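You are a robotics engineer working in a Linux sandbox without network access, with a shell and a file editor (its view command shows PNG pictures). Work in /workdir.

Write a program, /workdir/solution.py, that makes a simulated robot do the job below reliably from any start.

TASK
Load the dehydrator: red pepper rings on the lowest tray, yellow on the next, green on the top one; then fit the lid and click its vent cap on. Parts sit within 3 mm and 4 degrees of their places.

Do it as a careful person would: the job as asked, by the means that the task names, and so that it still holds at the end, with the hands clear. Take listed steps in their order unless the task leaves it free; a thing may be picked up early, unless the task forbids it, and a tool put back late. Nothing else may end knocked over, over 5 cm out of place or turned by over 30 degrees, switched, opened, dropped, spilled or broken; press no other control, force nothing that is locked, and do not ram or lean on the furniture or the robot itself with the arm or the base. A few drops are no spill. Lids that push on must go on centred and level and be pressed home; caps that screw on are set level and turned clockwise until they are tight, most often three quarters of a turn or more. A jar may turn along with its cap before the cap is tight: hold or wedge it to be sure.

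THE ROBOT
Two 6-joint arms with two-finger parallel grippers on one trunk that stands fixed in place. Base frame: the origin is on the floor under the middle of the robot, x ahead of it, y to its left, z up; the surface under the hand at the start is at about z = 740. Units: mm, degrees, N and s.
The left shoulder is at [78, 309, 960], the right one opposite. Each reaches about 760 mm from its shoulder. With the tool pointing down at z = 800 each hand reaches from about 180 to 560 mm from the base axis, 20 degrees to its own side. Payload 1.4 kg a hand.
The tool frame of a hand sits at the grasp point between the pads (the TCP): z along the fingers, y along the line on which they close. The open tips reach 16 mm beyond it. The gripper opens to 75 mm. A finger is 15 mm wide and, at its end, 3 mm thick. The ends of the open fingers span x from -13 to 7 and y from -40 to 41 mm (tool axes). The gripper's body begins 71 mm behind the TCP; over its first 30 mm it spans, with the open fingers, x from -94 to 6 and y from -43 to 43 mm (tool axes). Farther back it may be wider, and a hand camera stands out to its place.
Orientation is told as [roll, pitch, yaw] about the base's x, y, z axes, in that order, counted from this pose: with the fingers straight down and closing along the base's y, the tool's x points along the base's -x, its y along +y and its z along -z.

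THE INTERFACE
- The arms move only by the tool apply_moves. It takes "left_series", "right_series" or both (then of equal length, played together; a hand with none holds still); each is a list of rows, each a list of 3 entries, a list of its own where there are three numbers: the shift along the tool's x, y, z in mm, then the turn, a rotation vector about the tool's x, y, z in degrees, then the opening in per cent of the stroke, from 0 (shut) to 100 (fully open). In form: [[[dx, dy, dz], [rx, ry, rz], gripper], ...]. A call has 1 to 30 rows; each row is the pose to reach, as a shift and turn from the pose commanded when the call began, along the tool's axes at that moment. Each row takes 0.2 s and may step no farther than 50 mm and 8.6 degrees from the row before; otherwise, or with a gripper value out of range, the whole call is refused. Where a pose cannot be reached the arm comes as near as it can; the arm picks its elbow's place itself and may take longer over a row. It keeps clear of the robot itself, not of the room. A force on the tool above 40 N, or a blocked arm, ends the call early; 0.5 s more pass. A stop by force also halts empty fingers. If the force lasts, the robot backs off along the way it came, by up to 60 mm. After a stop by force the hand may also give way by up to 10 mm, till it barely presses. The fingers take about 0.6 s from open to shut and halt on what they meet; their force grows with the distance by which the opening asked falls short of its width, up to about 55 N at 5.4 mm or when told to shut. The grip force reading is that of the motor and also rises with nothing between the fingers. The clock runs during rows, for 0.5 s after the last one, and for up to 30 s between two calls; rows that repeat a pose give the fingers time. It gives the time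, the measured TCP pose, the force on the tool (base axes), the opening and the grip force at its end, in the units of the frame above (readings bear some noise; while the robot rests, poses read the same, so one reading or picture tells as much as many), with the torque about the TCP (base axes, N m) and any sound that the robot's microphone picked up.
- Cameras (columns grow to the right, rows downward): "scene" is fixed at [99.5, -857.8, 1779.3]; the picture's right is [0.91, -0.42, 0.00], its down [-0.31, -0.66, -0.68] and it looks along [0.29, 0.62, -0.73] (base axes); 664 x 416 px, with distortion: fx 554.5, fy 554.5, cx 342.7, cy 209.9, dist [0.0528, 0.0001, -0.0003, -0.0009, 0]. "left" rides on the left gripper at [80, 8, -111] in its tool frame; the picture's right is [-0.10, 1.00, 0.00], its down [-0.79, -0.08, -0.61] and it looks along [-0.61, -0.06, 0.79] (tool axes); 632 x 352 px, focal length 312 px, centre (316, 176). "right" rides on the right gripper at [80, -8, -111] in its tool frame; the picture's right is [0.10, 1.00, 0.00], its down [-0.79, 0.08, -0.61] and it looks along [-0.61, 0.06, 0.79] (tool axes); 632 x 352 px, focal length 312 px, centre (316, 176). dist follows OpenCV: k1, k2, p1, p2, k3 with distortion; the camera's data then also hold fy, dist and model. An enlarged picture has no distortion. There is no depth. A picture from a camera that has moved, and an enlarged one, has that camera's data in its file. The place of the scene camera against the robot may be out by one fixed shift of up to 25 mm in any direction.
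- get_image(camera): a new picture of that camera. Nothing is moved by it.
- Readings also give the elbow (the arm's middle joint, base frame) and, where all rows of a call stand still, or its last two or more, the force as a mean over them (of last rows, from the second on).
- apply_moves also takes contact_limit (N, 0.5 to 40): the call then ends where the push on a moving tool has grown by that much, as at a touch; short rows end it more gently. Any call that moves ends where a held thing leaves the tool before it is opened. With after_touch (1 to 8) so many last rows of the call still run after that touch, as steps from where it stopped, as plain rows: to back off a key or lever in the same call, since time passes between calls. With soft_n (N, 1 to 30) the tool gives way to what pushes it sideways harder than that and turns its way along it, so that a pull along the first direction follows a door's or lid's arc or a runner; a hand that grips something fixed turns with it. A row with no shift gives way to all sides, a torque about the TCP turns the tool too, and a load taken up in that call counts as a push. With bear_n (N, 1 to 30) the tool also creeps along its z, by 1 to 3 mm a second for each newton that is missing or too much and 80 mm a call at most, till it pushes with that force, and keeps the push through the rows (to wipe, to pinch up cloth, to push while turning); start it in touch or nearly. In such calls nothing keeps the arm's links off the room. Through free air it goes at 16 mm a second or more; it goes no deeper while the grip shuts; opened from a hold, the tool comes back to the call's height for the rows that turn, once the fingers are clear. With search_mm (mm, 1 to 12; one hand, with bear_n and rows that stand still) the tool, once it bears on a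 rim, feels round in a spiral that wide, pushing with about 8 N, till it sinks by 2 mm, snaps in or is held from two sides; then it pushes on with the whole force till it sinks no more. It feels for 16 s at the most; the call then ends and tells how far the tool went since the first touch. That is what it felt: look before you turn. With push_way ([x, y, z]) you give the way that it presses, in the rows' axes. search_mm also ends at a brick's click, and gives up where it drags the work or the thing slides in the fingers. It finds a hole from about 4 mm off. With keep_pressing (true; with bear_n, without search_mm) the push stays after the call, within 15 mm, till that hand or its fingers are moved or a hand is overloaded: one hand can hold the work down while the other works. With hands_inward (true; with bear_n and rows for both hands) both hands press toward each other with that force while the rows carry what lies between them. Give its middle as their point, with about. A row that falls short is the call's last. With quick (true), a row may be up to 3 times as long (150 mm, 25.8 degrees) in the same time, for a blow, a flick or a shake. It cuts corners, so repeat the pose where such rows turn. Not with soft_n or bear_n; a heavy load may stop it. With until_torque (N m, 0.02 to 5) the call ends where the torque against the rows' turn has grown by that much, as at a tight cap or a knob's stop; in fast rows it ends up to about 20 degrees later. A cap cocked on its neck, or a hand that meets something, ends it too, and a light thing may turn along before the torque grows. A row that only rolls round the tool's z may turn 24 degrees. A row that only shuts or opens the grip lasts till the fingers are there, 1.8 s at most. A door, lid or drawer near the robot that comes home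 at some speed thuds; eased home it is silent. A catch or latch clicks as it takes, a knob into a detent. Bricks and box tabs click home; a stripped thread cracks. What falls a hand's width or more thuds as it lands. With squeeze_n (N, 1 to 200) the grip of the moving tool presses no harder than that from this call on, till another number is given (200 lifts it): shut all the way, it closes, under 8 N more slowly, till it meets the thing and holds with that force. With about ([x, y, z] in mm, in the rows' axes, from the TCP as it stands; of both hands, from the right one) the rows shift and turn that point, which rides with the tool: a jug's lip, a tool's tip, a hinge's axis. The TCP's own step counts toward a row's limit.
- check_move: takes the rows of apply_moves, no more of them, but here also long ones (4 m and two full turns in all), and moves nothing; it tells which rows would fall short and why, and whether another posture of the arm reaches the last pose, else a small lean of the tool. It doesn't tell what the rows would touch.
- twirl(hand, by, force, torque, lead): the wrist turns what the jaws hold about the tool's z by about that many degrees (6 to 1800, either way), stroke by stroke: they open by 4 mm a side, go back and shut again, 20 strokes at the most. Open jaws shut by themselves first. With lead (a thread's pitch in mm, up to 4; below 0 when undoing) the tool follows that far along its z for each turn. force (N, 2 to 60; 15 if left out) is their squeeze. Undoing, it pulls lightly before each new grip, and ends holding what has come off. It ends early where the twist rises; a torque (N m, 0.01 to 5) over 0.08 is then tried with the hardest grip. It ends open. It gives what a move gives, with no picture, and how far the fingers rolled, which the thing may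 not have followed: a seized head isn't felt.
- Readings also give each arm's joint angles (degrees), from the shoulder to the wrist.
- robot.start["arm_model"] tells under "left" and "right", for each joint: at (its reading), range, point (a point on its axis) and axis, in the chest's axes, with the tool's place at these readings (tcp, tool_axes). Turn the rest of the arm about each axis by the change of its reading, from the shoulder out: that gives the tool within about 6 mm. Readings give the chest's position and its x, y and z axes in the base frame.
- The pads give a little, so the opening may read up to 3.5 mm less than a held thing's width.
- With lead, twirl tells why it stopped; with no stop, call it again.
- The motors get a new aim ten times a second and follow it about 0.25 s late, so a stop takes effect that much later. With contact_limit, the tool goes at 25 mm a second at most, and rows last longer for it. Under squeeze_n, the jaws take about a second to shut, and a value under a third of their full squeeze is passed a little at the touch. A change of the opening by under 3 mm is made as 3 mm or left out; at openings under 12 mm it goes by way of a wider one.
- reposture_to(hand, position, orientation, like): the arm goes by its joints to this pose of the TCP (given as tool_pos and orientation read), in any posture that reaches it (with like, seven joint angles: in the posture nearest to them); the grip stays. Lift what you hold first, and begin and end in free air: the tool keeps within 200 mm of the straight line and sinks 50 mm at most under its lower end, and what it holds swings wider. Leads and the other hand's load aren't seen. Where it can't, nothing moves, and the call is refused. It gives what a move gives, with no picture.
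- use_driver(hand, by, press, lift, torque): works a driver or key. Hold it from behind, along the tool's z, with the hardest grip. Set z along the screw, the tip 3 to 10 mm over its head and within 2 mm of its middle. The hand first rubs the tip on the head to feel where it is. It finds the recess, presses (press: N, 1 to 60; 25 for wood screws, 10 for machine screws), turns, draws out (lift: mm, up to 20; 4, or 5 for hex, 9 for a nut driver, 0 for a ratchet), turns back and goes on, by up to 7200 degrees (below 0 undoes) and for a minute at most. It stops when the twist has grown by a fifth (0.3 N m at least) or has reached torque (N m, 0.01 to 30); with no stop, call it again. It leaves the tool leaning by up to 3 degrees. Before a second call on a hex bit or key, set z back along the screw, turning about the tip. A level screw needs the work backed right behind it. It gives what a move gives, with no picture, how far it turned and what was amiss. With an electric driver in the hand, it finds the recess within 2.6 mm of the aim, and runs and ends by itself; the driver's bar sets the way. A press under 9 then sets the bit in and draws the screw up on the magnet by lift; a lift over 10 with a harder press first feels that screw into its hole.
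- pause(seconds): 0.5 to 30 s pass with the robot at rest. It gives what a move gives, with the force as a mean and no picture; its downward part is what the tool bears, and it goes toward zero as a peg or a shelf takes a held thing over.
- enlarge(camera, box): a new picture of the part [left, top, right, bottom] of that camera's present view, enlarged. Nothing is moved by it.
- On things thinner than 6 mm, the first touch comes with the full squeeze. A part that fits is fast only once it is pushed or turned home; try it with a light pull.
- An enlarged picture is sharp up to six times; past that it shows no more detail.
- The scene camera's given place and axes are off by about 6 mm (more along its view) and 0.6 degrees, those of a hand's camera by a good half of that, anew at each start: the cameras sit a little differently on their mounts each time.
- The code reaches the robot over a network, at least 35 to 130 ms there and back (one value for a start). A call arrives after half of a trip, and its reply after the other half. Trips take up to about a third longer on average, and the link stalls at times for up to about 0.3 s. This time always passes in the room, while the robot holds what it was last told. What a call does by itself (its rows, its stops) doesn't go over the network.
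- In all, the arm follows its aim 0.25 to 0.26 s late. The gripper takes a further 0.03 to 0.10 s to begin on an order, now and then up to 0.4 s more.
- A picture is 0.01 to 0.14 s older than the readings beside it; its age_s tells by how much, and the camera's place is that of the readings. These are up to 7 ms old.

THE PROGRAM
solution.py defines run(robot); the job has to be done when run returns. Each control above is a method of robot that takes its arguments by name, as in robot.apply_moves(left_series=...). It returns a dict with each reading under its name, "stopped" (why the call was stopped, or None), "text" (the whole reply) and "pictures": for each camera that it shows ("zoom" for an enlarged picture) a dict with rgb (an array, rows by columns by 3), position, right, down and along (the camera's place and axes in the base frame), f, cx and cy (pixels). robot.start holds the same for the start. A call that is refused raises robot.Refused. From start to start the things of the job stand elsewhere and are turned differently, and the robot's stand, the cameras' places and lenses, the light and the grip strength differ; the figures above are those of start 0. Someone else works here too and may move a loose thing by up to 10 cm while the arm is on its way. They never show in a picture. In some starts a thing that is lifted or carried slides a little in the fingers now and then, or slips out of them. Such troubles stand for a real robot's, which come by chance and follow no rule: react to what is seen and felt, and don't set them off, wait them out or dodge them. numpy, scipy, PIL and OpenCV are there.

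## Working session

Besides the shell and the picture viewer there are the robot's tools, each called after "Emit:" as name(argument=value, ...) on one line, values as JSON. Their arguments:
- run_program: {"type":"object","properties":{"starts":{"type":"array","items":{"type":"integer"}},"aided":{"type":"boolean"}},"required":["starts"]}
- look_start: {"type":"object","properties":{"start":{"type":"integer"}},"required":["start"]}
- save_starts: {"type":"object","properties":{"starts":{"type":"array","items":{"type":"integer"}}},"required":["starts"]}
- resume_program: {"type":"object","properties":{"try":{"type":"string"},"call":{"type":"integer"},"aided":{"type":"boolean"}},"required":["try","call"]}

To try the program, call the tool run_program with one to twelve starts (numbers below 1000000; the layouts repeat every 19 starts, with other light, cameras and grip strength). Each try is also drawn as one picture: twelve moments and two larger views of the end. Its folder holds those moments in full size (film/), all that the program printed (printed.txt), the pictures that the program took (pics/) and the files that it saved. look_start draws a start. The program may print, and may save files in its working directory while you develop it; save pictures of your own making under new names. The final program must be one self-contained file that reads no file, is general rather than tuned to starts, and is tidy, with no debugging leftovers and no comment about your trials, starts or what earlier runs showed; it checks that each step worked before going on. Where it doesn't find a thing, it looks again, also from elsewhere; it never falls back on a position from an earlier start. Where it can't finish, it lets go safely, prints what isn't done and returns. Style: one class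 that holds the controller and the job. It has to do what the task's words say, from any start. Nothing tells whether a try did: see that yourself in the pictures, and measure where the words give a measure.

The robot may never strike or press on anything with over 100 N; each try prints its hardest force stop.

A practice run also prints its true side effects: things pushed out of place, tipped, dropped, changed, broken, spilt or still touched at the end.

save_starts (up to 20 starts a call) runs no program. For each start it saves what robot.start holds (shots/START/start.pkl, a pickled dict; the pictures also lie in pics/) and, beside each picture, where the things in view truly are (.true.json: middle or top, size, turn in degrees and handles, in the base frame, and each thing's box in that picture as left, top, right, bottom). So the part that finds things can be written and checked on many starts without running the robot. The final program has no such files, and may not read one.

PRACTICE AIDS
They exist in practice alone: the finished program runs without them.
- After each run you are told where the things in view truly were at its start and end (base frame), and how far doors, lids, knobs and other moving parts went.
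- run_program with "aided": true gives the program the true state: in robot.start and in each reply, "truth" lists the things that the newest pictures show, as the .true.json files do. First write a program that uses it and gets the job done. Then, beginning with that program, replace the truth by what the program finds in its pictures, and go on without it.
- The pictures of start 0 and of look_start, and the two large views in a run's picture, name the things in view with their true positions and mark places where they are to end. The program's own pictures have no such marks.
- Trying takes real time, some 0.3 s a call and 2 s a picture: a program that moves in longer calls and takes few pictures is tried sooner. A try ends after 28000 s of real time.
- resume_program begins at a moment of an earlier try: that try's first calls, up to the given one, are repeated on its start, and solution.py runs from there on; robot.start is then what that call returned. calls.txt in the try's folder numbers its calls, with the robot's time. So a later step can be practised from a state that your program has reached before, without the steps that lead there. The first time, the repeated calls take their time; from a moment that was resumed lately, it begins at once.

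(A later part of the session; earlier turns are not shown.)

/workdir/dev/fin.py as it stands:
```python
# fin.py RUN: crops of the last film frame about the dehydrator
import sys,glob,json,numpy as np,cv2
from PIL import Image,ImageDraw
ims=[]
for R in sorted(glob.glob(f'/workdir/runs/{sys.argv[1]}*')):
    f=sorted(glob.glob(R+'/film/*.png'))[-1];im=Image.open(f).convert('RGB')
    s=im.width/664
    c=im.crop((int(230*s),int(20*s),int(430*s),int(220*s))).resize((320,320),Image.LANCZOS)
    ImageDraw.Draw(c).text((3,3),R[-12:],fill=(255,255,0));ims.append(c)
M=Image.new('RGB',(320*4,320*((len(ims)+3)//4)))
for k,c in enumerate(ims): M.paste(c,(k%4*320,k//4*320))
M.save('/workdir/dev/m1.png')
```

View /workdir/dev/m1.png

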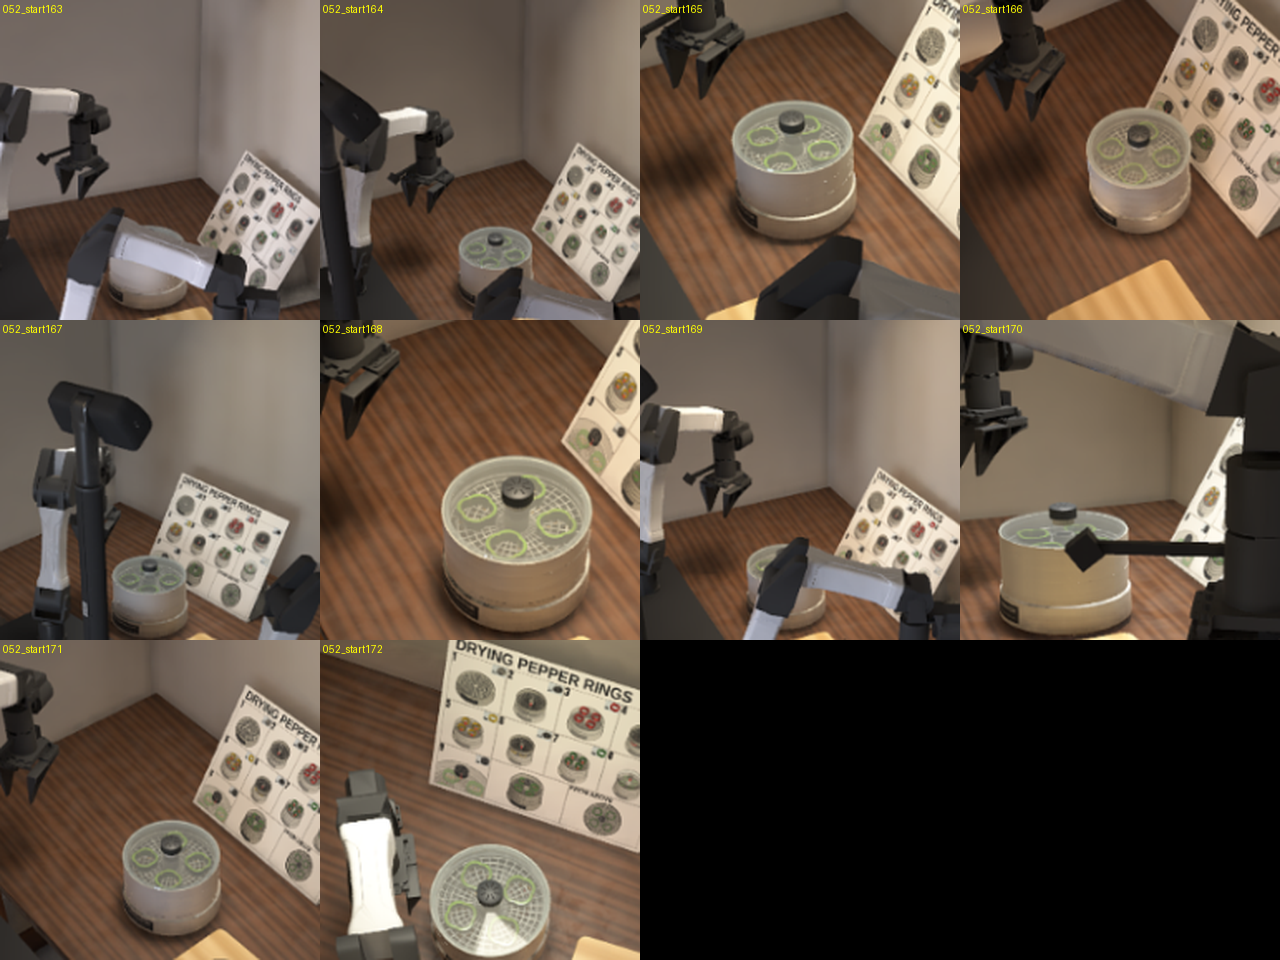

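View /workdir/dev/m2.png

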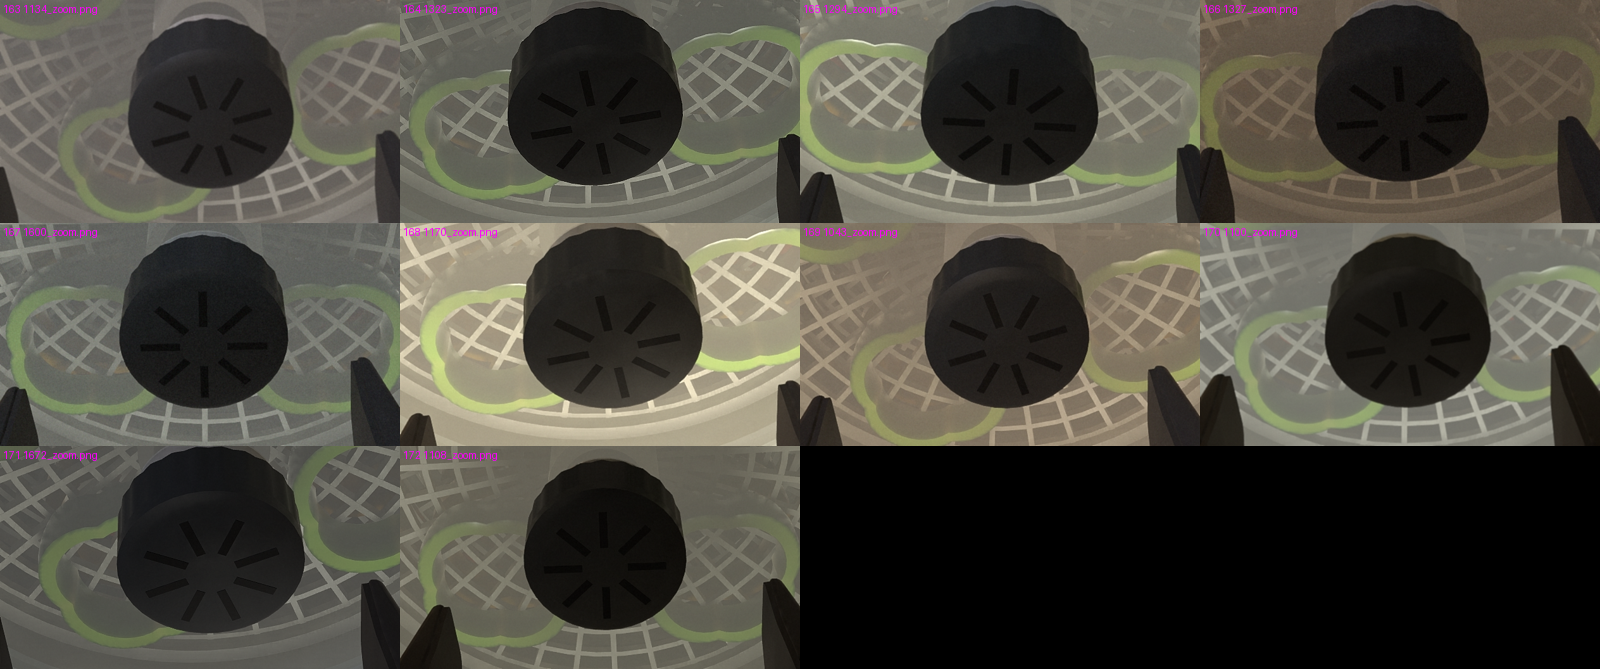

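Emit:
run_program(starts=[173,174,175,176,177,178,179,180,181,182], aided=false)

```text
start 173: the program ran to its end; ended at 1849 s after 972 calls; force stops 0; side effects: none; picture: runs/053_start173/film.png
truly, at the start (base frame, mm): dehydrator base middle [440.0, 220.0, 771.0], turned -87.0 degrees; drying tray middle [277.0, 454.0, 757.0], turned 3.0 degrees; red pepper ring middle [325.0, -150.0, 758.0], turned 10.0 degrees; red pepper ring middle [239.0, -64.0, 758.0], turned 23.0 degrees; red pepper ring middle [411.0, -149.0, 758.0], turned 73.0 degrees; red pepper ring middle [252.0, 51.0, 758.0], turned -102.0 degrees; drying tray middle [308.0, 696.0, 757.0], turned 7.0 degrees; yellow pepper ring middle [326.0, 21.0, 758.0], turned 82.0 degrees; yellow pepper ring middle [336.0, -332.0, 748.0], turned 41.0 degrees; yellow pepper ring middle [238.0, -148.0, 758.0], turned 36.0 degrees; yellow pepper ring middle [438.0, -276.0, 758.0], turned 114.0 degrees; drying tray middle [528.0, 509.0, 757.0], turned -11.0 degrees; green pepper ring middle [437.0, -49.0, 758.0], turned 106.0 degrees; green pepper ring middle [304.0, -233.0, 758.0], turned 151.0 degrees; green pepper ring middle [471.0, 48.0, 755.0], turned -178.0 degrees; green pepper ring middle [328.0, -62.0, 758.0], turned 65.0 degrees
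truly, at the end (base frame, mm): dehydrator base middle [440.0, 220.0, 771.0], turned -87.0 degrees; drying tray middle [440.0, 220.0, 812.0], turned -56.0 degrees; red pepper ring middle [403.0, 179.0, 807.0], turned -178.0 degrees; red pepper ring middle [476.0, 260.0, 807.0], turned -88.0 degrees; red pepper ring middle [481.0, 184.0, 807.0], turned 93.0 degrees; red pepper ring middle [400.0, 256.0, 807.0], turned -85.0 degrees; drying tray middle [440.0, 220.0, 839.0], turned -67.0 degrees; yellow pepper ring middle [399.0, 257.0, 834.0], turned 92.0 degrees; yellow pepper ring middle [403.0, 180.0, 834.0], turned -177.0 degrees; yellow pepper ring middle [481.0, 184.0, 834.0], turned -87.0 degrees; yellow pepper ring middle [477.0, 262.0, 834.0], turned -87.0 degrees; drying tray middle [439.0, 219.0, 866.0], turned -47.0 degrees; green pepper ring middle [480.0, 183.0, 861.0], turned 93.0 degrees; green pepper ring middle [402.0, 179.0, 861.0], turned -87.0 degrees; green pepper ring middle [476.0, 260.0, 861.0], turned -176.0 degrees; green pepper ring middle [399.0, 255.0, 861.0], turned 92.0 degrees

start 174: the program ran to its end; ended at 2588 s after 1792 calls; force stops 0; side effects: none; picture: runs/053_start174/film.png
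truly, at the start (base frame, mm): dehydrator base middle [463.0, 318.0, 771.0], turned -90.0 degrees; drying tray middle [333.0, 542.0, 757.0], turned 2.0 degrees; red pepper ring middle [375.0, -50.0, 758.0], turned 10.0 degrees; red pepper ring middle [334.0, 32.0, 758.0], turned -80.0 degrees; red pepper ring middle [278.0, -242.0, 748.0], turned -157.0 degrees; red pepper ring middle [341.0, 121.0, 758.0], turned -136.0 degrees; drying tray middle [327.0, 813.0, 757.0], turned 87.0 degrees; yellow pepper ring middle [640.0, 239.0, 748.0], turned -147.0 degrees; yellow pepper ring middle [414.0, -199.0, 755.0], turned -148.0 degrees; yellow pepper ring middle [288.0, -48.0, 758.0], turned 36.0 degrees; yellow pepper ring middle [494.0, -150.0, 758.0], turned -175.0 degrees; drying tray middle [576.0, 608.0, 757.0], turned 12.0 degrees; green pepper ring middle [498.0, 31.0, 758.0], turned -98.0 degrees; green pepper ring middle [666.0, -178.0, 748.0], turned 41.0 degrees; green pepper ring middle [518.0, 154.0, 755.0], turned -107.0 degrees; green pepper ring middle [420.0, 150.0, 758.0], turned 99.0 degrees
truly, at the end (base frame, mm): dehydrator base middle [463.0, 318.0, 771.0], turned -90.0 degrees; drying tray middle [463.0, 317.0, 812.0], turned -40.0 degrees; red pepper ring middle [426.0, 278.0, 807.0], turned 90.0 degrees; red pepper ring middle [503.0, 359.0, 807.0], turned 0.0 degrees; red pepper ring middle [502.0, 279.0, 807.0], turned -89.0 degrees; red pepper ring middle [425.0, 355.0, 807.0], turned -92.0 degrees; drying tray middle [327.0, 813.0, 757.0], turned 87.0 degrees; yellow pepper ring middle [640.0, 239.0, 748.0], turned -147.0 degrees; yellow pepper ring middle [414.0, -199.0, 755.0], turned -148.0 degrees; yellow pepper ring middle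 [288.0, -48.0, 758.0], turned 36.0 degrees; yellow pepper ring middle [494.0, -150.0, 758.0], turned -175.0 degrees; drying tray middle [576.0, 608.0, 757.0], turned 12.0 degrees; green pepper ring middle [498.0, 31.0, 758.0], turned -98.0 degrees; green pepper ring middle [666.0, -178.0, 748.0], turned 41.0 degrees; green pepper ring middle [518.0, 154.0, 755.0], turned -107.0 degrees; green pepper ring middle [420.0, 150.0, 758.0], turned 99.0 degrees
Stopped: the red rings could not all be laid. Not done: lay the red rings; fit the tray for the yellow rings; lay the yellow rings; fit the tray for the green rings; lay the green rings; fit the lid; click the vent cap on.

start 175: the program ran to its end; ended at 1663 s after 886 calls; force stops 0; side effects: none; picture: runs/053_start175/film.png
truly, at the start (base frame, mm): dehydrator base middle [454.0, 262.0, 771.0], turned -95.0 degrees; drying tray middle [275.0, 519.0, 757.0], turned 5.0 degrees; red pepper ring middle [355.0, -89.0, 758.0], turned -171.0 degrees; red pepper ring middle [230.0, -15.0, 758.0], turned 24.0 degrees; red pepper ring middle [561.0, 88.0, 748.0], turned -54.0 degrees; red pepper ring middle [228.0, 71.0, 758.0], turned 54.0 degrees; drying tray middle [396.0, 772.0, 757.0], turned 94.0 degrees; yellow pepper ring middle [316.0, 71.0, 758.0], turned 83.0 degrees; yellow pepper ring middle [272.0, -189.0, 758.0], turned -46.0 degrees; yellow pepper ring middle [273.0, -94.0, 758.0], turned 81.0 degrees; yellow pepper ring middle [428.0, -129.0, 758.0], turned -77.0 degrees; drying tray middle [499.0, 500.0, 757.0], turned -1.0 degrees; green pepper ring middle [442.0, -19.0, 758.0], turned -151.0 degrees; green pepper ring middle [322.0, -290.0, 748.0], turned -13.0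 degrees; green pepper ring middle [402.0, 73.0, 758.0], turned 79.0 degrees; green pepper ring middle [318.0, -12.0, 758.0], turned 66.0 degrees
truly, at the end (base frame, mm): dehydrator base middle [454.0, 262.0, 771.0], turned -95.0 degrees; drying tray middle [454.0, 262.0, 812.0], turned -55.0 degrees; red pepper ring middle [412.0, 227.0, 807.0], turned -96.0 degrees; red pepper ring middle [490.0, 221.0, 807.0], turned 175.0 degrees; red pepper ring middle [496.0, 298.0, 807.0], turned -4.0 degrees; red pepper ring middle [418.0, 303.0, 807.0], turned 85.0 degrees; drying tray middle [453.0, 262.0, 866.0], turned 36.0 degrees; yellow pepper ring middle [419.0, 303.0, 834.0], turned 86.0 degrees; yellow pepper ring middle [490.0, 220.0, 834.0], turned -4.0 degrees; yellow pepper ring middle [412.0, 227.0, 834.0], turned 176.0 degrees; yellow pepper ring middle [496.0, 298.0, 834.0], turned -4.0 degrees; drying tray middle [454.0, 262.0, 839.0], turned -24.0 degrees; green pepper ring middle [490.0, 221.0, 861.0], turned 176.0 degrees; green pepper ring middle [496.0, 298.0, 861.0], turned 176.0 degrees; green pepper ring middle [419.0, 303.0, 861.0], turned 84.0 degrees; green pepper ring middle [412.0, 227.0, 861.0], turned 86.0 degrees

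start 176: the program ran to its end; ended at 1808 s after 932 calls; force stops 0; side effects: none; picture: runs/053_start176/film.png
truly, at the start (base frame, mm): dehydrator base middle [467.0, 219.0, 771.0], turned -93.0 degrees; drying tray middle [334.0, 455.0, 757.0], turned 5.0 degrees; red pepper ring middle [279.0, -282.0, 755.0], turned -66.0 degrees; red pepper ring middle [272.0, -52.0, 758.0], turned 20.0 degrees; red pepper ring middle [470.0, -156.0, 758.0], turned -73.0 degrees; red pepper ring middle [284.0, 46.0, 758.0], turned -119.0 degrees; drying tray middle [358.0, 696.0, 757.0], turned 7.0 degrees; yellow pepper ring middle [408.0, 65.0, 758.0], turned 174.0 degrees; yellow pepper ring middle [575.0, -262.0, 748.0], turned -175.0 degrees; yellow pepper ring middle [267.0, -136.0, 758.0], turned 33.0 degrees; yellow pepper ring middle [360.0, -247.0, 758.0], turned -104.0 degrees; drying tray middle [580.0, 519.0, 757.0], turned 4.0 degrees; green pepper ring middle [638.0, 124.0, 748.0], turned -126.0 degrees; green pepper ring middle [398.0, -340.0, 748.0], turned -98.0 degrees; green pepper ring middle [491.0, 61.0, 756.0], turned 110.0 degrees; green pepper ring middle [462.0, -30.0, 758.0], turned -166.0 degrees
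truly, at the end (base frame, mm): dehydrator base middle [467.0, 219.0, 771.0], turned -93.0 degrees; drying tray middle [467.0, 218.0, 812.0], turned -31.0 degrees; red pepper ring middle [504.0, 179.0, 807.0], turned 178.0 degrees; red pepper ring middle [430.0, 259.0, 807.0], turned 89.0 degrees; red pepper ring middle [508.0, 255.0, 807.0], turned -2.0 degrees; red pepper ring middle [426.0, 181.0, 807.0], turned -94.0 degrees; drying tray middle [468.0, 219.0, 839.0], turned -54.0 degrees; yellow pepper ring middle [427.0, 182.0, 834.0], turned -91.0 degrees; yellow pepper ring middle [508.0, 256.0, 834.0], turned -93.0 degrees; yellow pepper ring middle [430.0, 259.0, 834.0], turned 87.0 degrees; yellow pepper ring middle [504.0, 179.0, 834.0], turned -93.0 degrees; drying tray middle [467.0, 219.0, 866.0], turned -23.0 degrees; green pepper ring middle [430.0, 259.0, 861.0], turned 177.0 degrees; green pepper ring middle [508.0, 256.0, 861.0], turned 87.0 degrees; green pepper ring middle [427.0, 183.0, 861.0], turned 177.0 degrees; green pepper ring middle [504.0, 178.0, 861.0], turned 178.0 degrees

start 177: the program ran to its end; ended at 2390 s after 1232 calls; force stops 0; side effects: none; picture: runs/053_start177/film.png
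truly, at the start (base frame, mm): dehydrator base middle [509.0, 362.0, 771.0], turned -89.0 degrees; drying tray middle [393.0, 613.0, 757.0], turned 0.0 degrees; red pepper ring middle [635.0, 190.0, 748.0], turned -65.0 degrees; red pepper ring middle [345.0, 95.0, 758.0], turned 23.0 degrees; red pepper ring middle [427.0, -183.0, 748.0], turned 82.0 degrees; red pepper ring middle [345.0, 181.0, 758.0], turned 53.0 degrees; drying tray middle [408.0, 846.0, 757.0], turned 7.0 degrees; yellow pepper ring middle [534.0, 138.0, 758.0], turned 65.0 degrees; yellow pepper ring middle [430.0, -77.0, 758.0], turned 25.0 degrees; yellow pepper ring middle [401.0, 4.0, 758.0], turned 98.0 degrees; yellow pepper ring middle [517.0, -78.0, 758.0], turned 40.0 degrees; drying tray middle [626.0, 630.0, 757.0], turned 14.0 degrees; green pepper ring middle [640.0, -166.0, 748.0], turned 50.0 degrees; green pepper ring middle [351.0, -144.0, 754.0], turned -12.0 degrees; green pepper ring middle [668.0, 345.0, 748.0], turned -29.0 degrees; green pepper ring middle [433.0, 96.0, 758.0], turned 64.0 degrees
truly, at the end (base frame, mm): dehydrator base middle [509.0, 362.0, 771.0], turned -89.0 degrees; drying tray middle [510.0, 362.0, 812.0], turned -28.0 degrees; red pepper ring middle [548.0, 324.0, 807.0], turned -89.0 degrees; red pepper ring middle [471.0, 400.0, 807.0], turned 92.0 degrees; red pepper ring middle [548.0, 402.0, 807.0], turned -178.0 degrees; red pepper ring middle [471.0, 323.0, 807.0], turned 92.0 degrees; drying tray middle [510.0, 362.0, 839.0], turned -9.0 degrees; yellow pepper ring middle [470.0, 399.0, 834.0], turned 91.0 degrees; yellow pepper ring middle [548.0, 400.0, 834.0], turned 92.0 degrees; yellow pepper ring middle [472.0, 322.0,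 834.0], turned -179.0 degrees; yellow pepper ring middle [549.0, 323.0, 834.0], turned 91.0 degrees; drying tray middle [508.0, 363.0, 866.0], turned -9.0 degrees; green pepper ring middle [547.0, 325.0, 861.0], turned -178.0 degrees; green pepper ring middle [547.0, 403.0, 861.0], turned 91.0 degrees; green pepper ring middle [470.0, 323.0, 861.0], turned 1.0 degrees; green pepper ring middle [469.0, 400.0, 861.0], turned 91.0 degrees

start 178: the program ran to its end; ended at 2551 s after 1496 calls; force stops 0; side effects: none; picture: runs/053_start178/film.png
truly, at the start (base frame, mm): dehydrator base middle [505.0, 263.0, 771.0], turned -89.0 degrees; drying tray middle [289.0, 501.0, 757.0], turned 1.0 degrees; red pepper ring middle [286.0, 164.0, 748.0], turned 140.0 degrees; red pepper ring middle [317.0, 258.0, 748.0], turned -51.0 degrees; red pepper ring middle [411.0, -99.0, 758.0], turned 73.0 degrees; red pepper ring middle [239.0, 72.0, 758.0], turned 53.0 degrees; drying tray middle [305.0, 735.0, 757.0], turned 9.0 degrees; yellow pepper ring middle [326.0, 71.0, 758.0], turned 82.0 degrees; yellow pepper ring middle [252.0, -223.0, 758.0], turned 170.0 degrees; yellow pepper ring middle [238.0, -98.0, 758.0], turned 36.0 degrees; yellow pepper ring middle [443.0, -10.0, 758.0], turned -77.0 degrees; drying tray middle [520.0, 538.0, 757.0], turned 5.0 degrees; green pepper ring middle [580.0, 98.0, 748.0], turned 159.0 degrees; green pepper ring middle [537.0, -260.0, 748.0], turned 138.0 degrees; green pepper ring middle [413.0, 90.0, 758.0], turned 3.0 degrees; green pepper ring middle [328.0, -12.0, 758.0], turned 65.0 degrees
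truly, at the end (base frame, mm): dehydrator base middle [505.0, 263.0, 771.0], turned -89.0 degrees; drying tray middle [505.0, 263.0, 812.0], turned -48.0 degrees; red pepper ring middle [466.0, 302.0, 807.0], turned 179.0 degrees; red pepper ring middle [545.0, 225.0, 807.0], turned -88.0 degrees; red pepper ring middle [544.0, 303.0, 807.0], turned 91.0 degrees; red pepper ring middle [467.0, 224.0, 807.0], turned -179.0 degrees; drying tray middle [506.0, 262.0, 839.0], turned -59.0 degrees; yellow pepper ring middle [468.0, 223.0, 834.0], turned -180.0 degrees; yellow pepper ring middle [546.0, 225.0, 834.0], turned -89.0 degrees; yellow pepper ring middle [467.0, 300.0, 834.0], turned 90.0 degrees; yellow pepper ring middle [544.0, 302.0, 834.0], turned 1.0 degrees; drying tray middle [505.0, 262.0, 866.0], turned -39.0 degrees; green pepper ring middle [543.0, 302.0, 861.0], turned -179.0 degrees; green pepper ring middle [544.0, 225.0, 861.0], turned -89.0 degrees; green pepper ring middle [467.0, 224.0, 861.0], turned 92.0 degrees; green pepper ring middle [465.0, 301.0, 861.0], turned 91.0 degrees

start 179: the program ran to its end; ended at 2078 s after 1174 calls; force stops 0; side effects: none; picture: runs/053_start179/film.png
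truly, at the start (base frame, mm): dehydrator base middle [511.0, 286.0, 771.0], turned -91.0 degrees; drying tray middle [393.0, 513.0, 757.0], turned 0.0 degrees; red pepper ring middle [407.0, -89.0, 758.0], turned 11.0 degrees; red pepper ring middle [517.0, -164.0, 758.0], turned -5.0 degrees; red pepper ring middle [531.0, -85.0, 758.0], turned 165.0 degrees; red pepper ring middle [315.0, 80.0, 758.0], turned 55.0 degrees; drying tray middle [419.0, 739.0, 757.0], turned 7.0 degrees; yellow pepper ring middle [419.0, 83.0, 758.0], turned 129.0 degrees; yellow pepper ring middle [451.0, -288.0, 748.0], turned 27.0 degrees; yellow pepper ring middle [320.0, -90.0, 758.0], turned 37.0 degrees; yellow pepper ring middle [422.0, -170.0, 758.0], turned 148.0 degrees; drying tray middle [666.0, 665.0, 757.0], turned -171.0 degrees; green pepper ring middle [516.0, 77.0, 758.0], turned -62.0 degrees; green pepper ring middle [323.0, -177.0, 758.0], turned 35.0 degrees; green pepper ring middle [696.0, 152.0, 748.0], turned 85.0 degrees; green pepper ring middle [435.0, -8.0, 758.0], turned -100.0 degrees
truly, at the end (base frame, mm): dehydrator base middle [511.0, 286.0, 771.0], turned -91.0 degrees; drying tray middle [511.0, 286.0, 812.0], turned -31.0 degrees; red pepper ring middle [471.0, 248.0, 807.0], turned 88.0 degrees; red pepper ring middle [550.0, 323.0, 807.0], turned -2.0 degrees; red pepper ring middle [549.0, 246.0, 807.0], turned 89.0 degrees; red pepper ring middle [473.0, 326.0, 807.0], turned 89.0 degrees; drying tray middle [511.0, 285.0, 839.0], turned -42.0 degrees; yellow pepper ring middle [471.0, 248.0, 834.0], turned 179.0 degrees; yellow pepper ring middle [550.0, 323.0, 834.0], turned -1.0 degrees; yellow pepper ring middle [473.0, 325.0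, 834.0], turned 88.0 degrees; yellow pepper ring middle [549.0, 246.0, 834.0], turned 178.0 degrees; drying tray middle [510.0, 285.0, 866.0], turned 158.0 degrees; green pepper ring middle [471.0, 247.0, 861.0], turned -2.0 degrees; green pepper ring middle [550.0, 323.0, 861.0], turned 89.0 degrees; green pepper ring middle [548.0, 245.0, 861.0], turned 179.0 degrees; green pepper ring middle [472.0, 325.0, 861.0], turned -93.0 degrees

start 180: the program ran to its end; ended at 1645 s after 901 calls; force stops 0; side effects: none; picture: runs/053_start180/film.png
truly, at the start (base frame, mm): dehydrator base middle [460.0, 206.0, 771.0], turned 1.0 degrees; drying tray middle [271.0, 435.0, 757.0], turned 1.0 degrees; red pepper ring middle [330.0, -145.0, 758.0], turned 9.0 degrees; red pepper ring middle [244.0, -58.0, 758.0], turned 23.0 degrees; red pepper ring middle [409.0, -335.0, 748.0], turned -48.0 degrees; red pepper ring middle [410.0, 21.0, 758.0], turned -177.0 degrees; drying tray middle [376.0, 724.0, 757.0], turned -93.0 degrees; yellow pepper ring middle [332.0, 26.0, 758.0], turned 81.0 degrees; yellow pepper ring middle [289.0, -233.0, 758.0], turned -85.0 degrees; yellow pepper ring middle [242.0, -142.0, 758.0], turned 35.0 degrees; yellow pepper ring middle [429.0, -155.0, 758.0], turned 124.0 degrees; drying tray middle [503.0, 445.0, 757.0], turned 1.0 degrees; green pepper ring middle [566.0, 43.0, 748.0], turned 161.0 degrees; green pepper ring middle [308.0, -331.0, 748.0], turned 135.0 degrees; green pepper ring middle [424.0, -65.0, 758.0], turned 89.0 degrees; green pepper ring middle [333.0, -57.0, 758.0], turned 64.0 degrees
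truly, at the end (base frame, mm): dehydrator base middle [460.0, 206.0, 771.0], turned 1.0 degrees; drying tray middle [459.0, 205.0, 812.0], turned -38.0 degrees; red pepper ring middle [499.0, 167.0, 807.0], turned 2.0 degrees; red pepper ring middle [422.0, 166.0, 807.0], turned 91.0 degrees; red pepper ring middle [497.0, 245.0, 807.0], turned -88.0 degrees; red pepper ring middle [419.0, 243.0, 807.0], turned -180.0 degrees; drying tray middle [459.0, 207.0, 866.0], turned -149.0 degrees; yellow pepper ring middle [420.0, 243.0, 834.0], turned 90.0 degrees; yellow pepper ring middle [421.0, 167.0, 834.0], turned -90.0 degrees; yellow pepper ring middle [499.0, 168.0, 834.0], turned 90.0 degrees; yellow pepper ring middle [497.0, 246.0, 834.0], turned -179.0 degrees; drying tray middle [459.0, 206.0, 839.0], turned -29.0 degrees; green pepper ring middle [497.0, 246.0, 861.0], turned -178.0 degrees; green pepper ring middle [422.0, 167.0, 861.0], turned -88.0 degrees; green pepper ring middle [498.0, 169.0, 861.0], turned 92.0 degrees; green pepper ring middle [420.0, 245.0, 861.0], turned 92.0 degrees

start 181: the program ran to its end; ended at 1748 s after 906 calls; force stops 0; side effects: none; picture: runs/053_start181/film.png
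truly, at the start (base frame, mm): dehydrator base middle [441.0, 212.0, 771.0], turned -82.0 degrees; drying tray middle [343.0, 463.0, 757.0], turned 0.0 degrees; red pepper ring middle [602.0, -291.0, 748.0], turned -5.0 degrees; red pepper ring middle [289.0, -64.0, 758.0], turned 23.0 degrees; red pepper ring middle [410.0, -335.0, 748.0], turned -91.0 degrees; red pepper ring middle [289.0, 22.0, 758.0], turned 53.0 degrees; drying tray middle [358.0, 696.0, 757.0], turned 7.0 degrees; yellow pepper ring middle [376.0, 21.0, 758.0], turned 82.0 degrees; yellow pepper ring middle [375.0, -235.0, 758.0], turned 26.0 degrees; yellow pepper ring middle [394.0, -150.0, 758.0], turned 151.0 degrees; yellow pepper ring middle [491.0, -249.0, 758.0], turned 117.0 degrees; drying tray middle [576.0, 480.0, 757.0], turned 14.0 degrees; green pepper ring middle [461.0, 29.0, 758.0], turned 60.0 degrees; green pepper ring middle [475.0, -94.0, 758.0], turned -104.0 degrees; green pepper ring middle [628.0, 83.0, 748.0], turned -37.0 degrees; green pepper ring middle [398.0, -59.0, 758.0], turned 161.0 degrees
truly, at the end (base frame, mm): dehydrator base middle [441.0, 212.0, 771.0], turned -82.0 degrees; drying tray middle [441.0, 211.0, 812.0], turned -42.0 degrees; red pepper ring middle [485.0, 179.0, 807.0], turned -172.0 degrees; red pepper ring middle [408.0, 168.0, 807.0], turned 98.0 degrees; red pepper ring middle [475.0, 255.0, 807.0], turned -82.0 degrees; red pepper ring middle [398.0, 245.0, 807.0], turned 98.0 degrees; drying tray middle [441.0, 212.0, 839.0], turned -52.0 degrees; yellow pepper ring middle [397.0, 244.0, 834.0], turned 96.0 degrees; yellow pepper ring middle [474.0, 255.0, 834.0], turned 97.0 degrees; yellow pepper ring middle [484.0,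 179.0, 834.0], turned -173.0 degrees; yellow pepper ring middle [408.0, 168.0, 834.0], turned -172.0 degrees; drying tray middle [441.0, 212.0, 866.0], turned -22.0 degrees; green pepper ring middle [397.0, 246.0, 861.0], turned 96.0 degrees; green pepper ring middle [474.0, 257.0, 861.0], turned -83.0 degrees; green pepper ring middle [408.0, 169.0, 861.0], turned -81.0 degrees; green pepper ring middle [485.0, 178.0, 861.0], turned -171.0 degrees

start 182: the program ran to its end; ended at 2031 s after 1113 calls; force stops 0; side effects: none; picture: runs/053_start182/film.png
truly, at the start (base frame, mm): dehydrator base middle [463.0, 218.0, 771.0], turned -90.0 degrees; drying tray middle [339.0, 442.0, 757.0], turned 0.0 degrees; red pepper ring middle [431.0, -51.0, 758.0], turned 121.0 degrees; red pepper ring middle [343.0, -55.0, 758.0], turned 23.0 degrees; red pepper ring middle [349.0, -135.0, 758.0], turned 5.0 degrees; red pepper ring middle [404.0, 35.0, 758.0], turned 63.0 degrees; drying tray middle [385.0, 694.0, 757.0], turned 4.0 degrees; yellow pepper ring middle [646.0, 88.0, 748.0], turned 100.0 degrees; yellow pepper ring middle [458.0, -258.0, 758.0], turned 75.0 degrees; yellow pepper ring middle [312.0, -334.0, 748.0], turned -123.0 degrees; yellow pepper ring middle [638.0, -307.0, 748.0], turned -179.0 degrees; drying tray middle [576.0, 480.0, 757.0], turned 14.0 degrees; green pepper ring middle [425.0, -152.0, 758.0], turned -59.0 degrees; green pepper ring middle [341.0, -226.0, 758.0], turned 32.0 degrees; green pepper ring middle [502.0, 56.0, 758.0], turned 121.0 degrees; green pepper ring middle [513.0, -148.0, 758.0], turned 51.0 degrees
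truly, at the end (base frame, mm): dehydrator base middle [463.0, 218.0, 771.0], turned -90.0 degrees; drying tray middle [463.0, 219.0, 812.0], turned -38.0 degrees; red pepper ring middle [502.0, 180.0, 807.0], turned 90.0 degrees; red pepper ring middle [424.0, 257.0, 807.0], turned 91.0 degrees; red pepper ring middle [502.0, 258.0, 807.0], turned 90.0 degrees; red pepper ring middle [425.0, 180.0, 807.0], turned 92.0 degrees; drying tray middle [464.0, 219.0, 839.0], turned -60.0 degrees; yellow pepper ring middle [502.0, 258.0, 834.0], turned 91.0 degrees; yellow pepper ring middle [425.0, 180.0, 834.0], turned -180.0 degrees; yellow pepper ring middle [425.0, 257.0, 834.0], turned 0.0 degrees; yellow pepper ring middle [502.0, 180.0, 834.0], turned -90.0 degrees; drying tray middle [463.0, 219.0, 866.0], turned -20.0 degrees; green pepper ring middle [501.0, 258.0, 861.0], turned -1.0 degrees; green pepper ring middle [501.0, 180.0, 861.0], turned 90.0 degrees; green pepper ring middle [424.0, 179.0, 861.0], turned -89.0 degrees; green pepper ring middle [424.0, 257.0, 861.0], turned 90.0 degrees
```

```bash
cd /workdir && for d in runs/053*; do echo $d: $(cat $d/printed.txt); done
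```

```text
runs/053_start173:
runs/053_start174: Stopped: the red rings could not all be laid. Not done: lay the red rings; fit the tray for the yellow rings; lay the yellow rings; fit the tray for the green rings; lay the green rings; fit the lid; click the vent cap on.
runs/053_start175:
runs/053_start176:
runs/053_start177:
runs/053_start178:
runs/053_start179:
runs/053_start180:
runs/053_start181:
runs/053_start182:
```

```bash
cd /workdir && cat > dev/meas053.py <<'EOF'
import numpy as np
D={
173:((440,220,-87),[(440,220,-56),(440,220,-67),(439,219,-47)],[(403,179,-178),(476,260,-88),(481,184,93),(400,256,-85),(399,257,92),(403,180,-177),(481,184,-87),(477,262,-87),(480,183,93),(402,179,-87),(476,260,-176),(399,255,92)]),
174:((463,318,-90),[(463,317,-40)],[(426,278,90),(503,359,0),(502,279,-89),(425,355,-92)]),
175:((454,262,-95),[(454,262,-55),(453,262,36),(454,262,-24)],[(412,227,-96),(490,221,175),(496,298,-4),(418,303,85),(419,303,86),(490,220,-4),(412,227,176),(496,298,-4),(490,221,176),(496,298,176),(419,303,84),(412,227,86)]),
176:((467,219,-93),[(467,218,-31),(468,219,-54),(467,219,-23)],[(504,179,178),(430,259,89),(508,255,-2),(426,181,-94),(427,182,-91),(508,256,-93),(430,259,87),(504,179,-93),(430,259,177),(508,256,87),(427,183,177),(504,178,178)]),
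177:((509,362,-89),[(510,362,-28),(510,362,-9),(508,363,-9)],[(548,324,-89),(471,400,92),(548,402,-178),(471,323,92),(470,399,91),(548,400,92),(472,322,-179),(549,323,91),(547,325,-178),(547,403,91),(470,323,1),(469,400,91)]),
178:((505,263,-89),[(505,263,-48),(506,262,-59),(505,262,-39)],[(466,302,179),(545,225,-88),(544,303,91),(467,224,-179),(468,223,-180),(546,225,-89),(467,300,90),(544,302,1),(543,302,-179),(544,225,-89),(467,224,92),(465,301,91)]),
179:((511,286,-91),[(511,286,-31),(511,285,-42),(510,285,158)],[(471,248,88),(550,323,-2),(549,246,89),(473,326,89),(471,248,179),(550,323,-1),(473,325,88),(549,246,178),(471,247,-2),(550,323,89),(548,245,179),(472,325,-93)]),
180:((460,206,1),[(459,205,-38),(459,207,-149),(459,206,-29)],[(499,167,2),(422,166,91),(497,245,-88),(419,243,-180),(420,243,90),(421,167,-90),(499,168,90),(497,246,-179),(497,246,-178),(422,167,-88),(498,169,92),(420,245,92)]),
181:((441,212,-82),[(441,211,-42),(441,212,-52),(441,212,-22)],[(485,179,-172),(408,168,98),(475,255,-82),(398,245,98),(397,244,96),(474,255,97),(484,179,-173),(408,168,-172),(397,246,96),(474,257,-83),(408,169,-81),(485,178,-171)]),
182:((463,218,-90),[(463,219,-38),(464,219,-60),(463,219,-20)],[(502,180,90),(424,257,91),(502,258,90),(425,180,92),(502,258,91),(425,180,-180),(425,257,0),(502,180,-90),(501,258,-1),(501,180,90),(424,179,-89),(424,257,90)]),
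}
w=lambda a,p:(a+p/2)%p-p/2
for s,(b,T,R) in D.items():
    P=[np.array(b[:2])+55*np.array([np.cos(a),np.sin(a)]) for a in np.radians(b[2]+45+90*np.arange(4))]
    e=[min(np.hypot(*(p-r[:2])) for p in P) for r in R]
    print(s,'trays %.1f mm %d deg'%(max(np.hypot(t[0]-b[0],t[1]-b[1]) for t in T),max(abs(w(t[2]-b[2],10)) for t in T)),'rings max %.1f mean %.1f mm, %d deg'%(max(e),np.mean(e),max(abs(w(r[2]-b[2],90)) for r in R)), np.round(e,1))
EOF
python3 dev/meas053.py; ls runs/053_start174/pics | wc -l; ls runs/053_start174/pics | grep png | tail -30 | tr '\n' ' '; tail -100 runs/053_start174/calls.txt | awk '{printf "%s:%s ", $1, $4}'
python3 - <<'EOF'
import glob
from PIL import Image, ImageDraw
fs=sorted(glob.glob('/workdir/runs/053_start174/pics/*.png'), key=lambda p:int(p.split('/')[-1].split('_')[0]))[-24:]
M=Image.new('RGB',(1800,250*6))
for k,f in enumerate(fs):
    im=Image.open(f).convert('RGB').resize((450,250)); ImageDraw.Draw(im).text((3,3),f.split('/')[-1],fill=(255,0,255)); M.paste(im,(k%4*450,k//4*250))
M.save('/workdir/dev/m2.png')
EOF
```

```text
173 trays 1.4 mm 1 deg rings max 1.8 mean 1.0 mm, 2 deg [0.2 1.2 0.8 1.2 0.2 0.9 0.8 1.1 0.9 1.2 1.2 1.8]
174 trays 1.0 mm 0 deg rings max 2.4 mean 1.7 mm, 2 deg [2.2 2.4 0.2 2.1]
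175 trays 1.0 mm 1 deg rings max 1.3 mean 0.8 mm, 1 deg [0.4 1.3 0.7 1.3 1.2 0.7 0.4 0.7 1.3 0.7 1.2 0.4]
176 trays 1.0 mm 2 deg rings max 1.2 mean 0.8 mm, 2 deg [0.9 0.9 0.8 1.2 0.9 0.2 0.9 0.9 0.9 0.2 1.2 0.2]
177 trays 1.4 mm 1 deg rings max 2.0 mean 1.2 mm, 1 deg [0.6 1.6 0.9 0.6 1.3 1.8 1.3 0.9 2.  1.5 1.  0.5]
178 trays 1.4 mm 1 deg rings max 2.0 mean 0.9 mm, 2 deg [1.  0.5 0.9 0.6 1.3 1.5 2.  1.  0.6 0.6 0.6 0.5]
179 trays 1.4 mm 1 deg rings max 1.9 mean 0.9 mm, 2 deg [0.5 1.3 0.5 0.5 0.5 1.3 0.6 0.5 0.9 1.3 1.9 1. ]
180 trays 1.4 mm 1 deg rings max 2.0 mean 1.1 mm, 1 deg [1.  0.5 1.3 1.9 1.3 1.  0.6 1.3 1.3 0.6 2.  0.9]
181 trays 1.0 mm 0 deg rings max 1.3 mean 0.8 mm, 2 deg [0.1 0.1 1.3 0.9 1.1 0.9 0.9 0.1 0.9 1.1 0.9 0.9]
182 trays 1.4 mm 2 deg rings max 1.4 mean 0.9 mm, 2 deg [0.9 0.2 1.1 1.3 1.1 1.3 0.9 0.9 1.4 1.3 0.2 0.2]
1758
941_zoom.png 943_left.png 946_left.png 950_left.png 952_left.png 953_left.png 954_zoom.png 956_left.png 957_zoom.png 959_left.png 960_zoom.png 962_left.png 963_zoom.png 967_left.png 970_left.png 971_zoom.png 974_left.png 975_zoom.png 978_left.png 979_zoom.png 982_left.png 983_zoom.png 986_left.png 987_zoom.png 990_left.png 991_zoom.png 994_left.png 995_zoom.png 997_left.png 999_left.png 1693:enlarge 1694:apply_moves 1695:apply_moves 1696:get_image 1697:enlarge 1698:apply_moves 1699:apply_moves 1700:apply_moves 1701:get_image 1702:apply_moves 1703:pause 1704:get_image 1705:enlarge 1706:apply_moves 1707:pause 1708:get_image 1709:enlarge 1710:apply_moves 1711:pause 1712:get_image 1713:enlarge 1714:apply_moves 1715:pause 1716:get_image 1717:enlarge 1718:apply_moves 1719:pause 1720:get_image 1721:enlarge 1722:apply_moves 1723:get_image 1724:apply_moves 1725:get_image 1726:apply_moves 1727:apply_moves 1728:apply_moves 1729:get_image 1730:apply_moves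 1731:get_image 1732:get_image 1733:enlarge 1734:apply_moves 1735:get_image 1736:enlarge 1737:apply_moves 1738:get_image 1739:enlarge 1740:apply_moves 1741:get_image 1742:enlarge 1743:apply_moves 1744:apply_moves 1745:apply_moves 1746:get_image 1747:apply_moves 1748:pause 1749:get_image 1750:enlarge 1751:apply_moves 1752:pause 1753:get_image 1754:enlarge 1755:apply_moves 1756:pause 1757:get_image 1758:enlarge 1759:apply_moves 1760:pause 1761:get_image 1762:enlarge 1763:apply_moves 1764:pause 1765:get_image 1766:enlarge 1767:apply_moves 1768:get_image 1769:apply_moves 1770:get_image 1771:apply_moves 1772:apply_moves 1773:apply_moves 1774:get_image 1775:apply_moves 1776:get_image 1777:get_image 1778:enlarge 1779:apply_moves 1780:get_image 1781:enlarge 1782:apply_moves 1783:get_image 1784:enlarge 1785:apply_moves 1786:apply_moves 1787:get_image 1788:enlarge 1789:apply_moves 1790:apply_moves 1791:apply_moves 1792:apply_moves 
```

View /workdir/dev/m2.png

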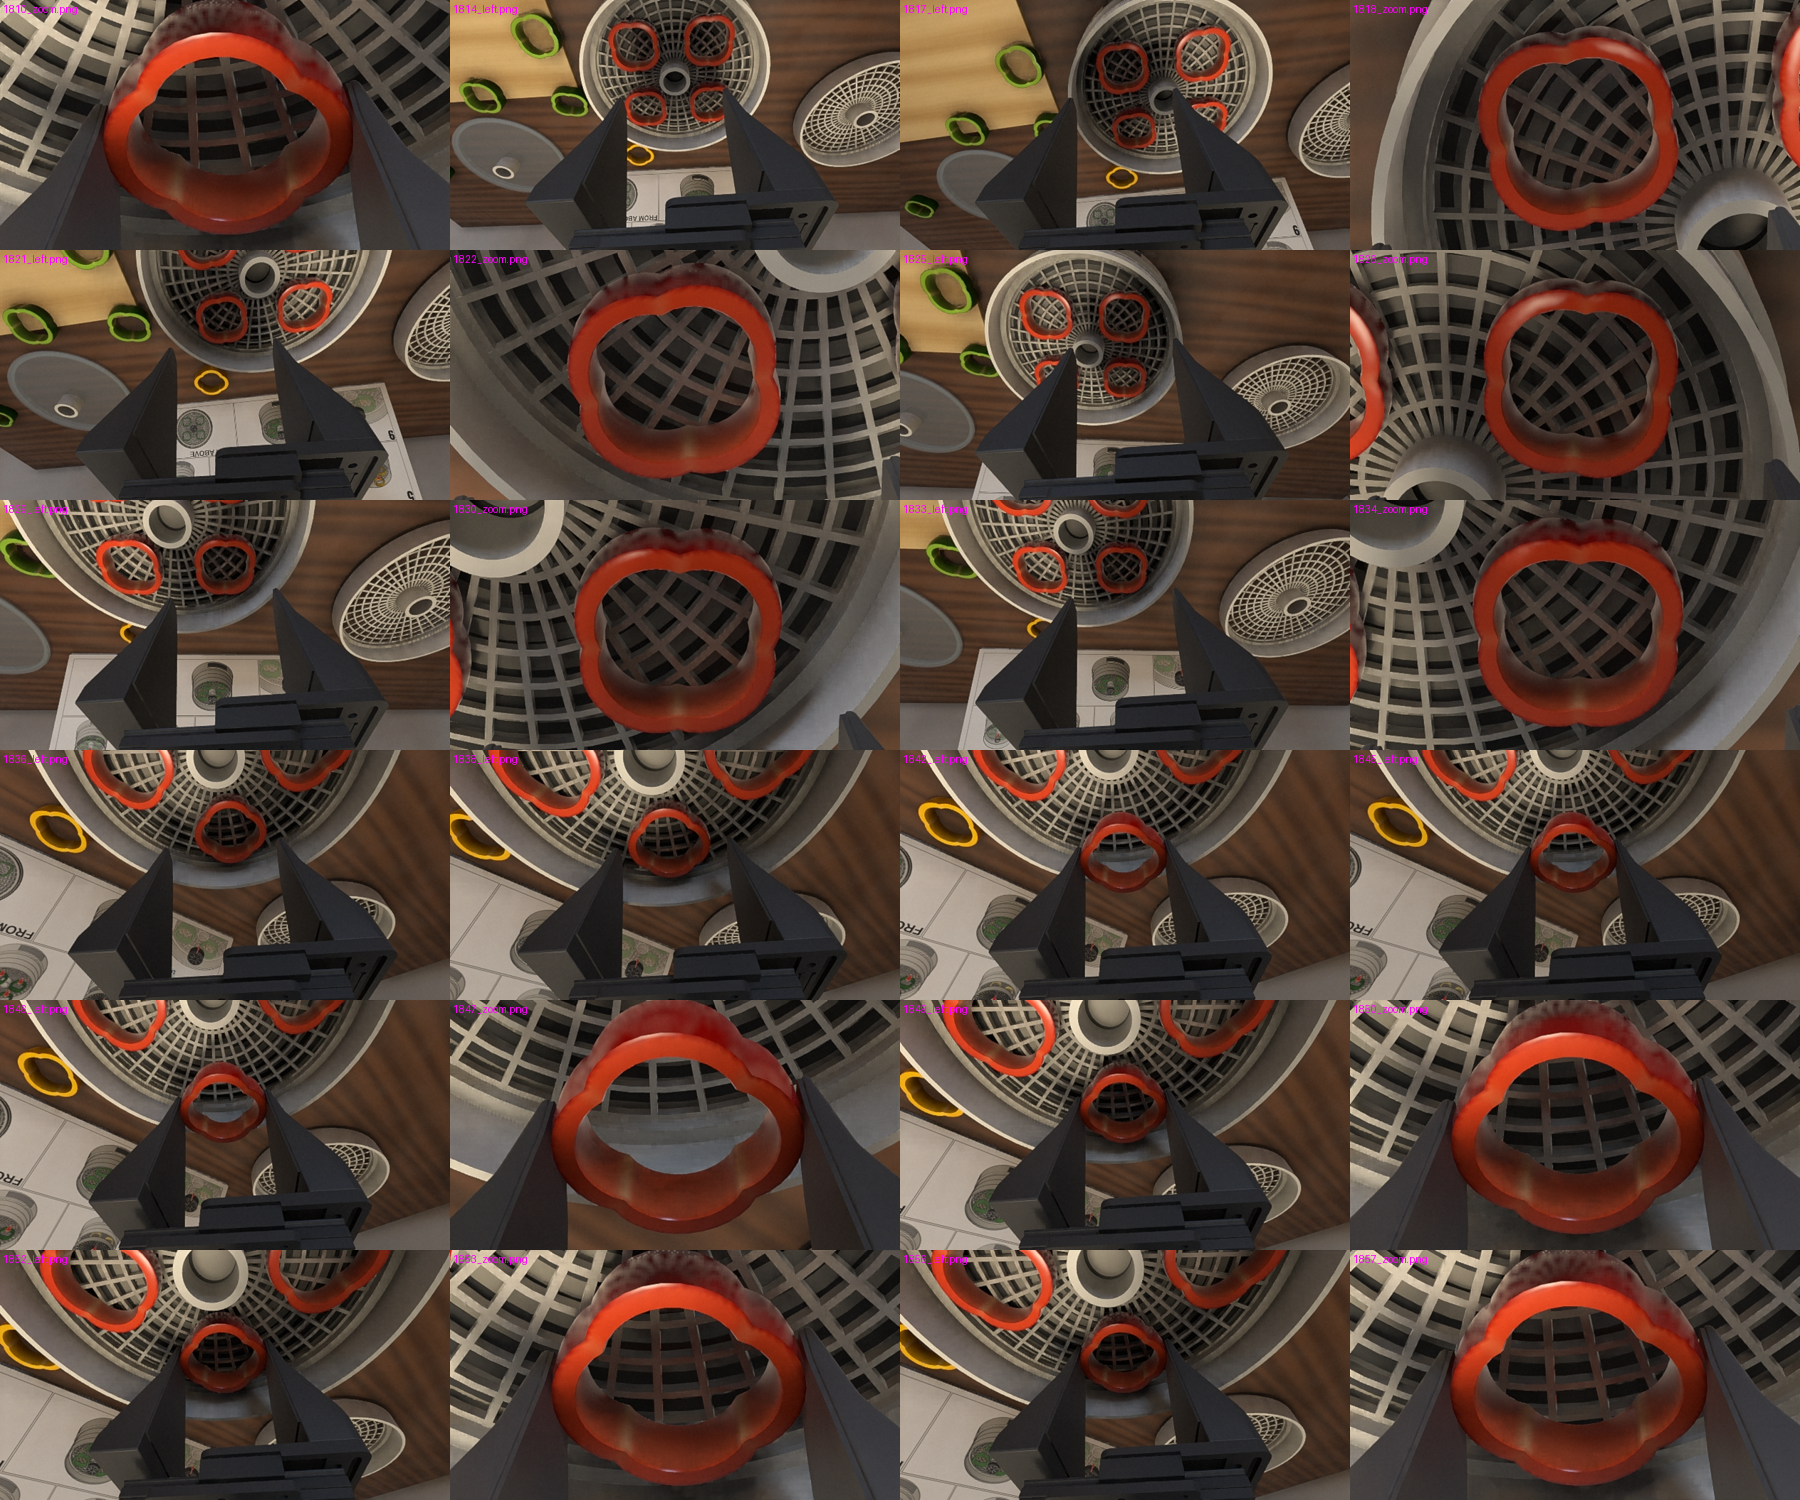

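```bash
cd /workdir && cmp solution.py dev/sol_052.py && cmp solution.py runs/053_start173/solution.py && echo same && python3 dev/fin.py 053 && python3 - <<'EOF'
import glob
from PIL import Image, ImageDraw
ims=[]
for R in sorted(glob.glob('/workdir/runs/053*')):
    f=sorted(glob.glob(R+'/pics/*.png'), key=lambda p:int(p.split('/')[-1].split('_')[0]))[-1]
    im=Image.open(f).convert('RGB').resize((400,223)); ImageDraw.Draw(im).text((3,3),R[-3:]+' '+f.split('/')[-1],fill=(255,0,255)); ims.append(im)
M=Image.new('RGB',(1600,223*3))
for k,c in enumerate(ims): M.paste(c,(k%4*400,k//4*223))
M.save('/workdir/dev/m2.png')
fs=sorted(glob.glob('/workdir/runs/052_start167/pics/*_right.png'), key=lambda p:int(p.split('/')[-1].split('_')[0]))[-28:]
M=Image.new('RGB',(1600,223*7))
for k,f in enumerate(fs):
    im=Image.open(f).convert('RGB').resize((400,223)); ImageDraw.Draw(im).text((3,3),f.split('/')[-1],fill=(255,0,255)); M.paste(im,(k%4*400,k//4*223))
M.save('/workdir/dev/m3.png')
EOF
grep -n "^class \|^def \|^import \|^from " solution.py; grep -n "open(\|pickle\|truth\|print(" solution.py; wc -l solution.py
```

```text
same
7:import itertools
8:from functools import partial
9:from types import SimpleNamespace as Record
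11:import cv2
12:import numpy as np
13:from scipy.optimize import least_squares
14:from scipy.spatial.transform import Rotation
108:class Trouble(Exception):
112:class DehydratorJob:
1783:def run(robot):
540:    def is_print(self, view, middle):
583:                if not self.is_print(view, middle):
597:                and not self.is_print(view, thing.pos)]
1475:            print(f'The {arm.name} hand missed or lost a {NAMES[kind]}; looking for it.')
1769:            print(f'Stopped: {trouble}. Not done: ' + '; '.join(name for name, _ in steps) + '.')
1780:            print(f'The {arm.name} hand could not be cleared: {trouble}.')
1784 solution.py
```

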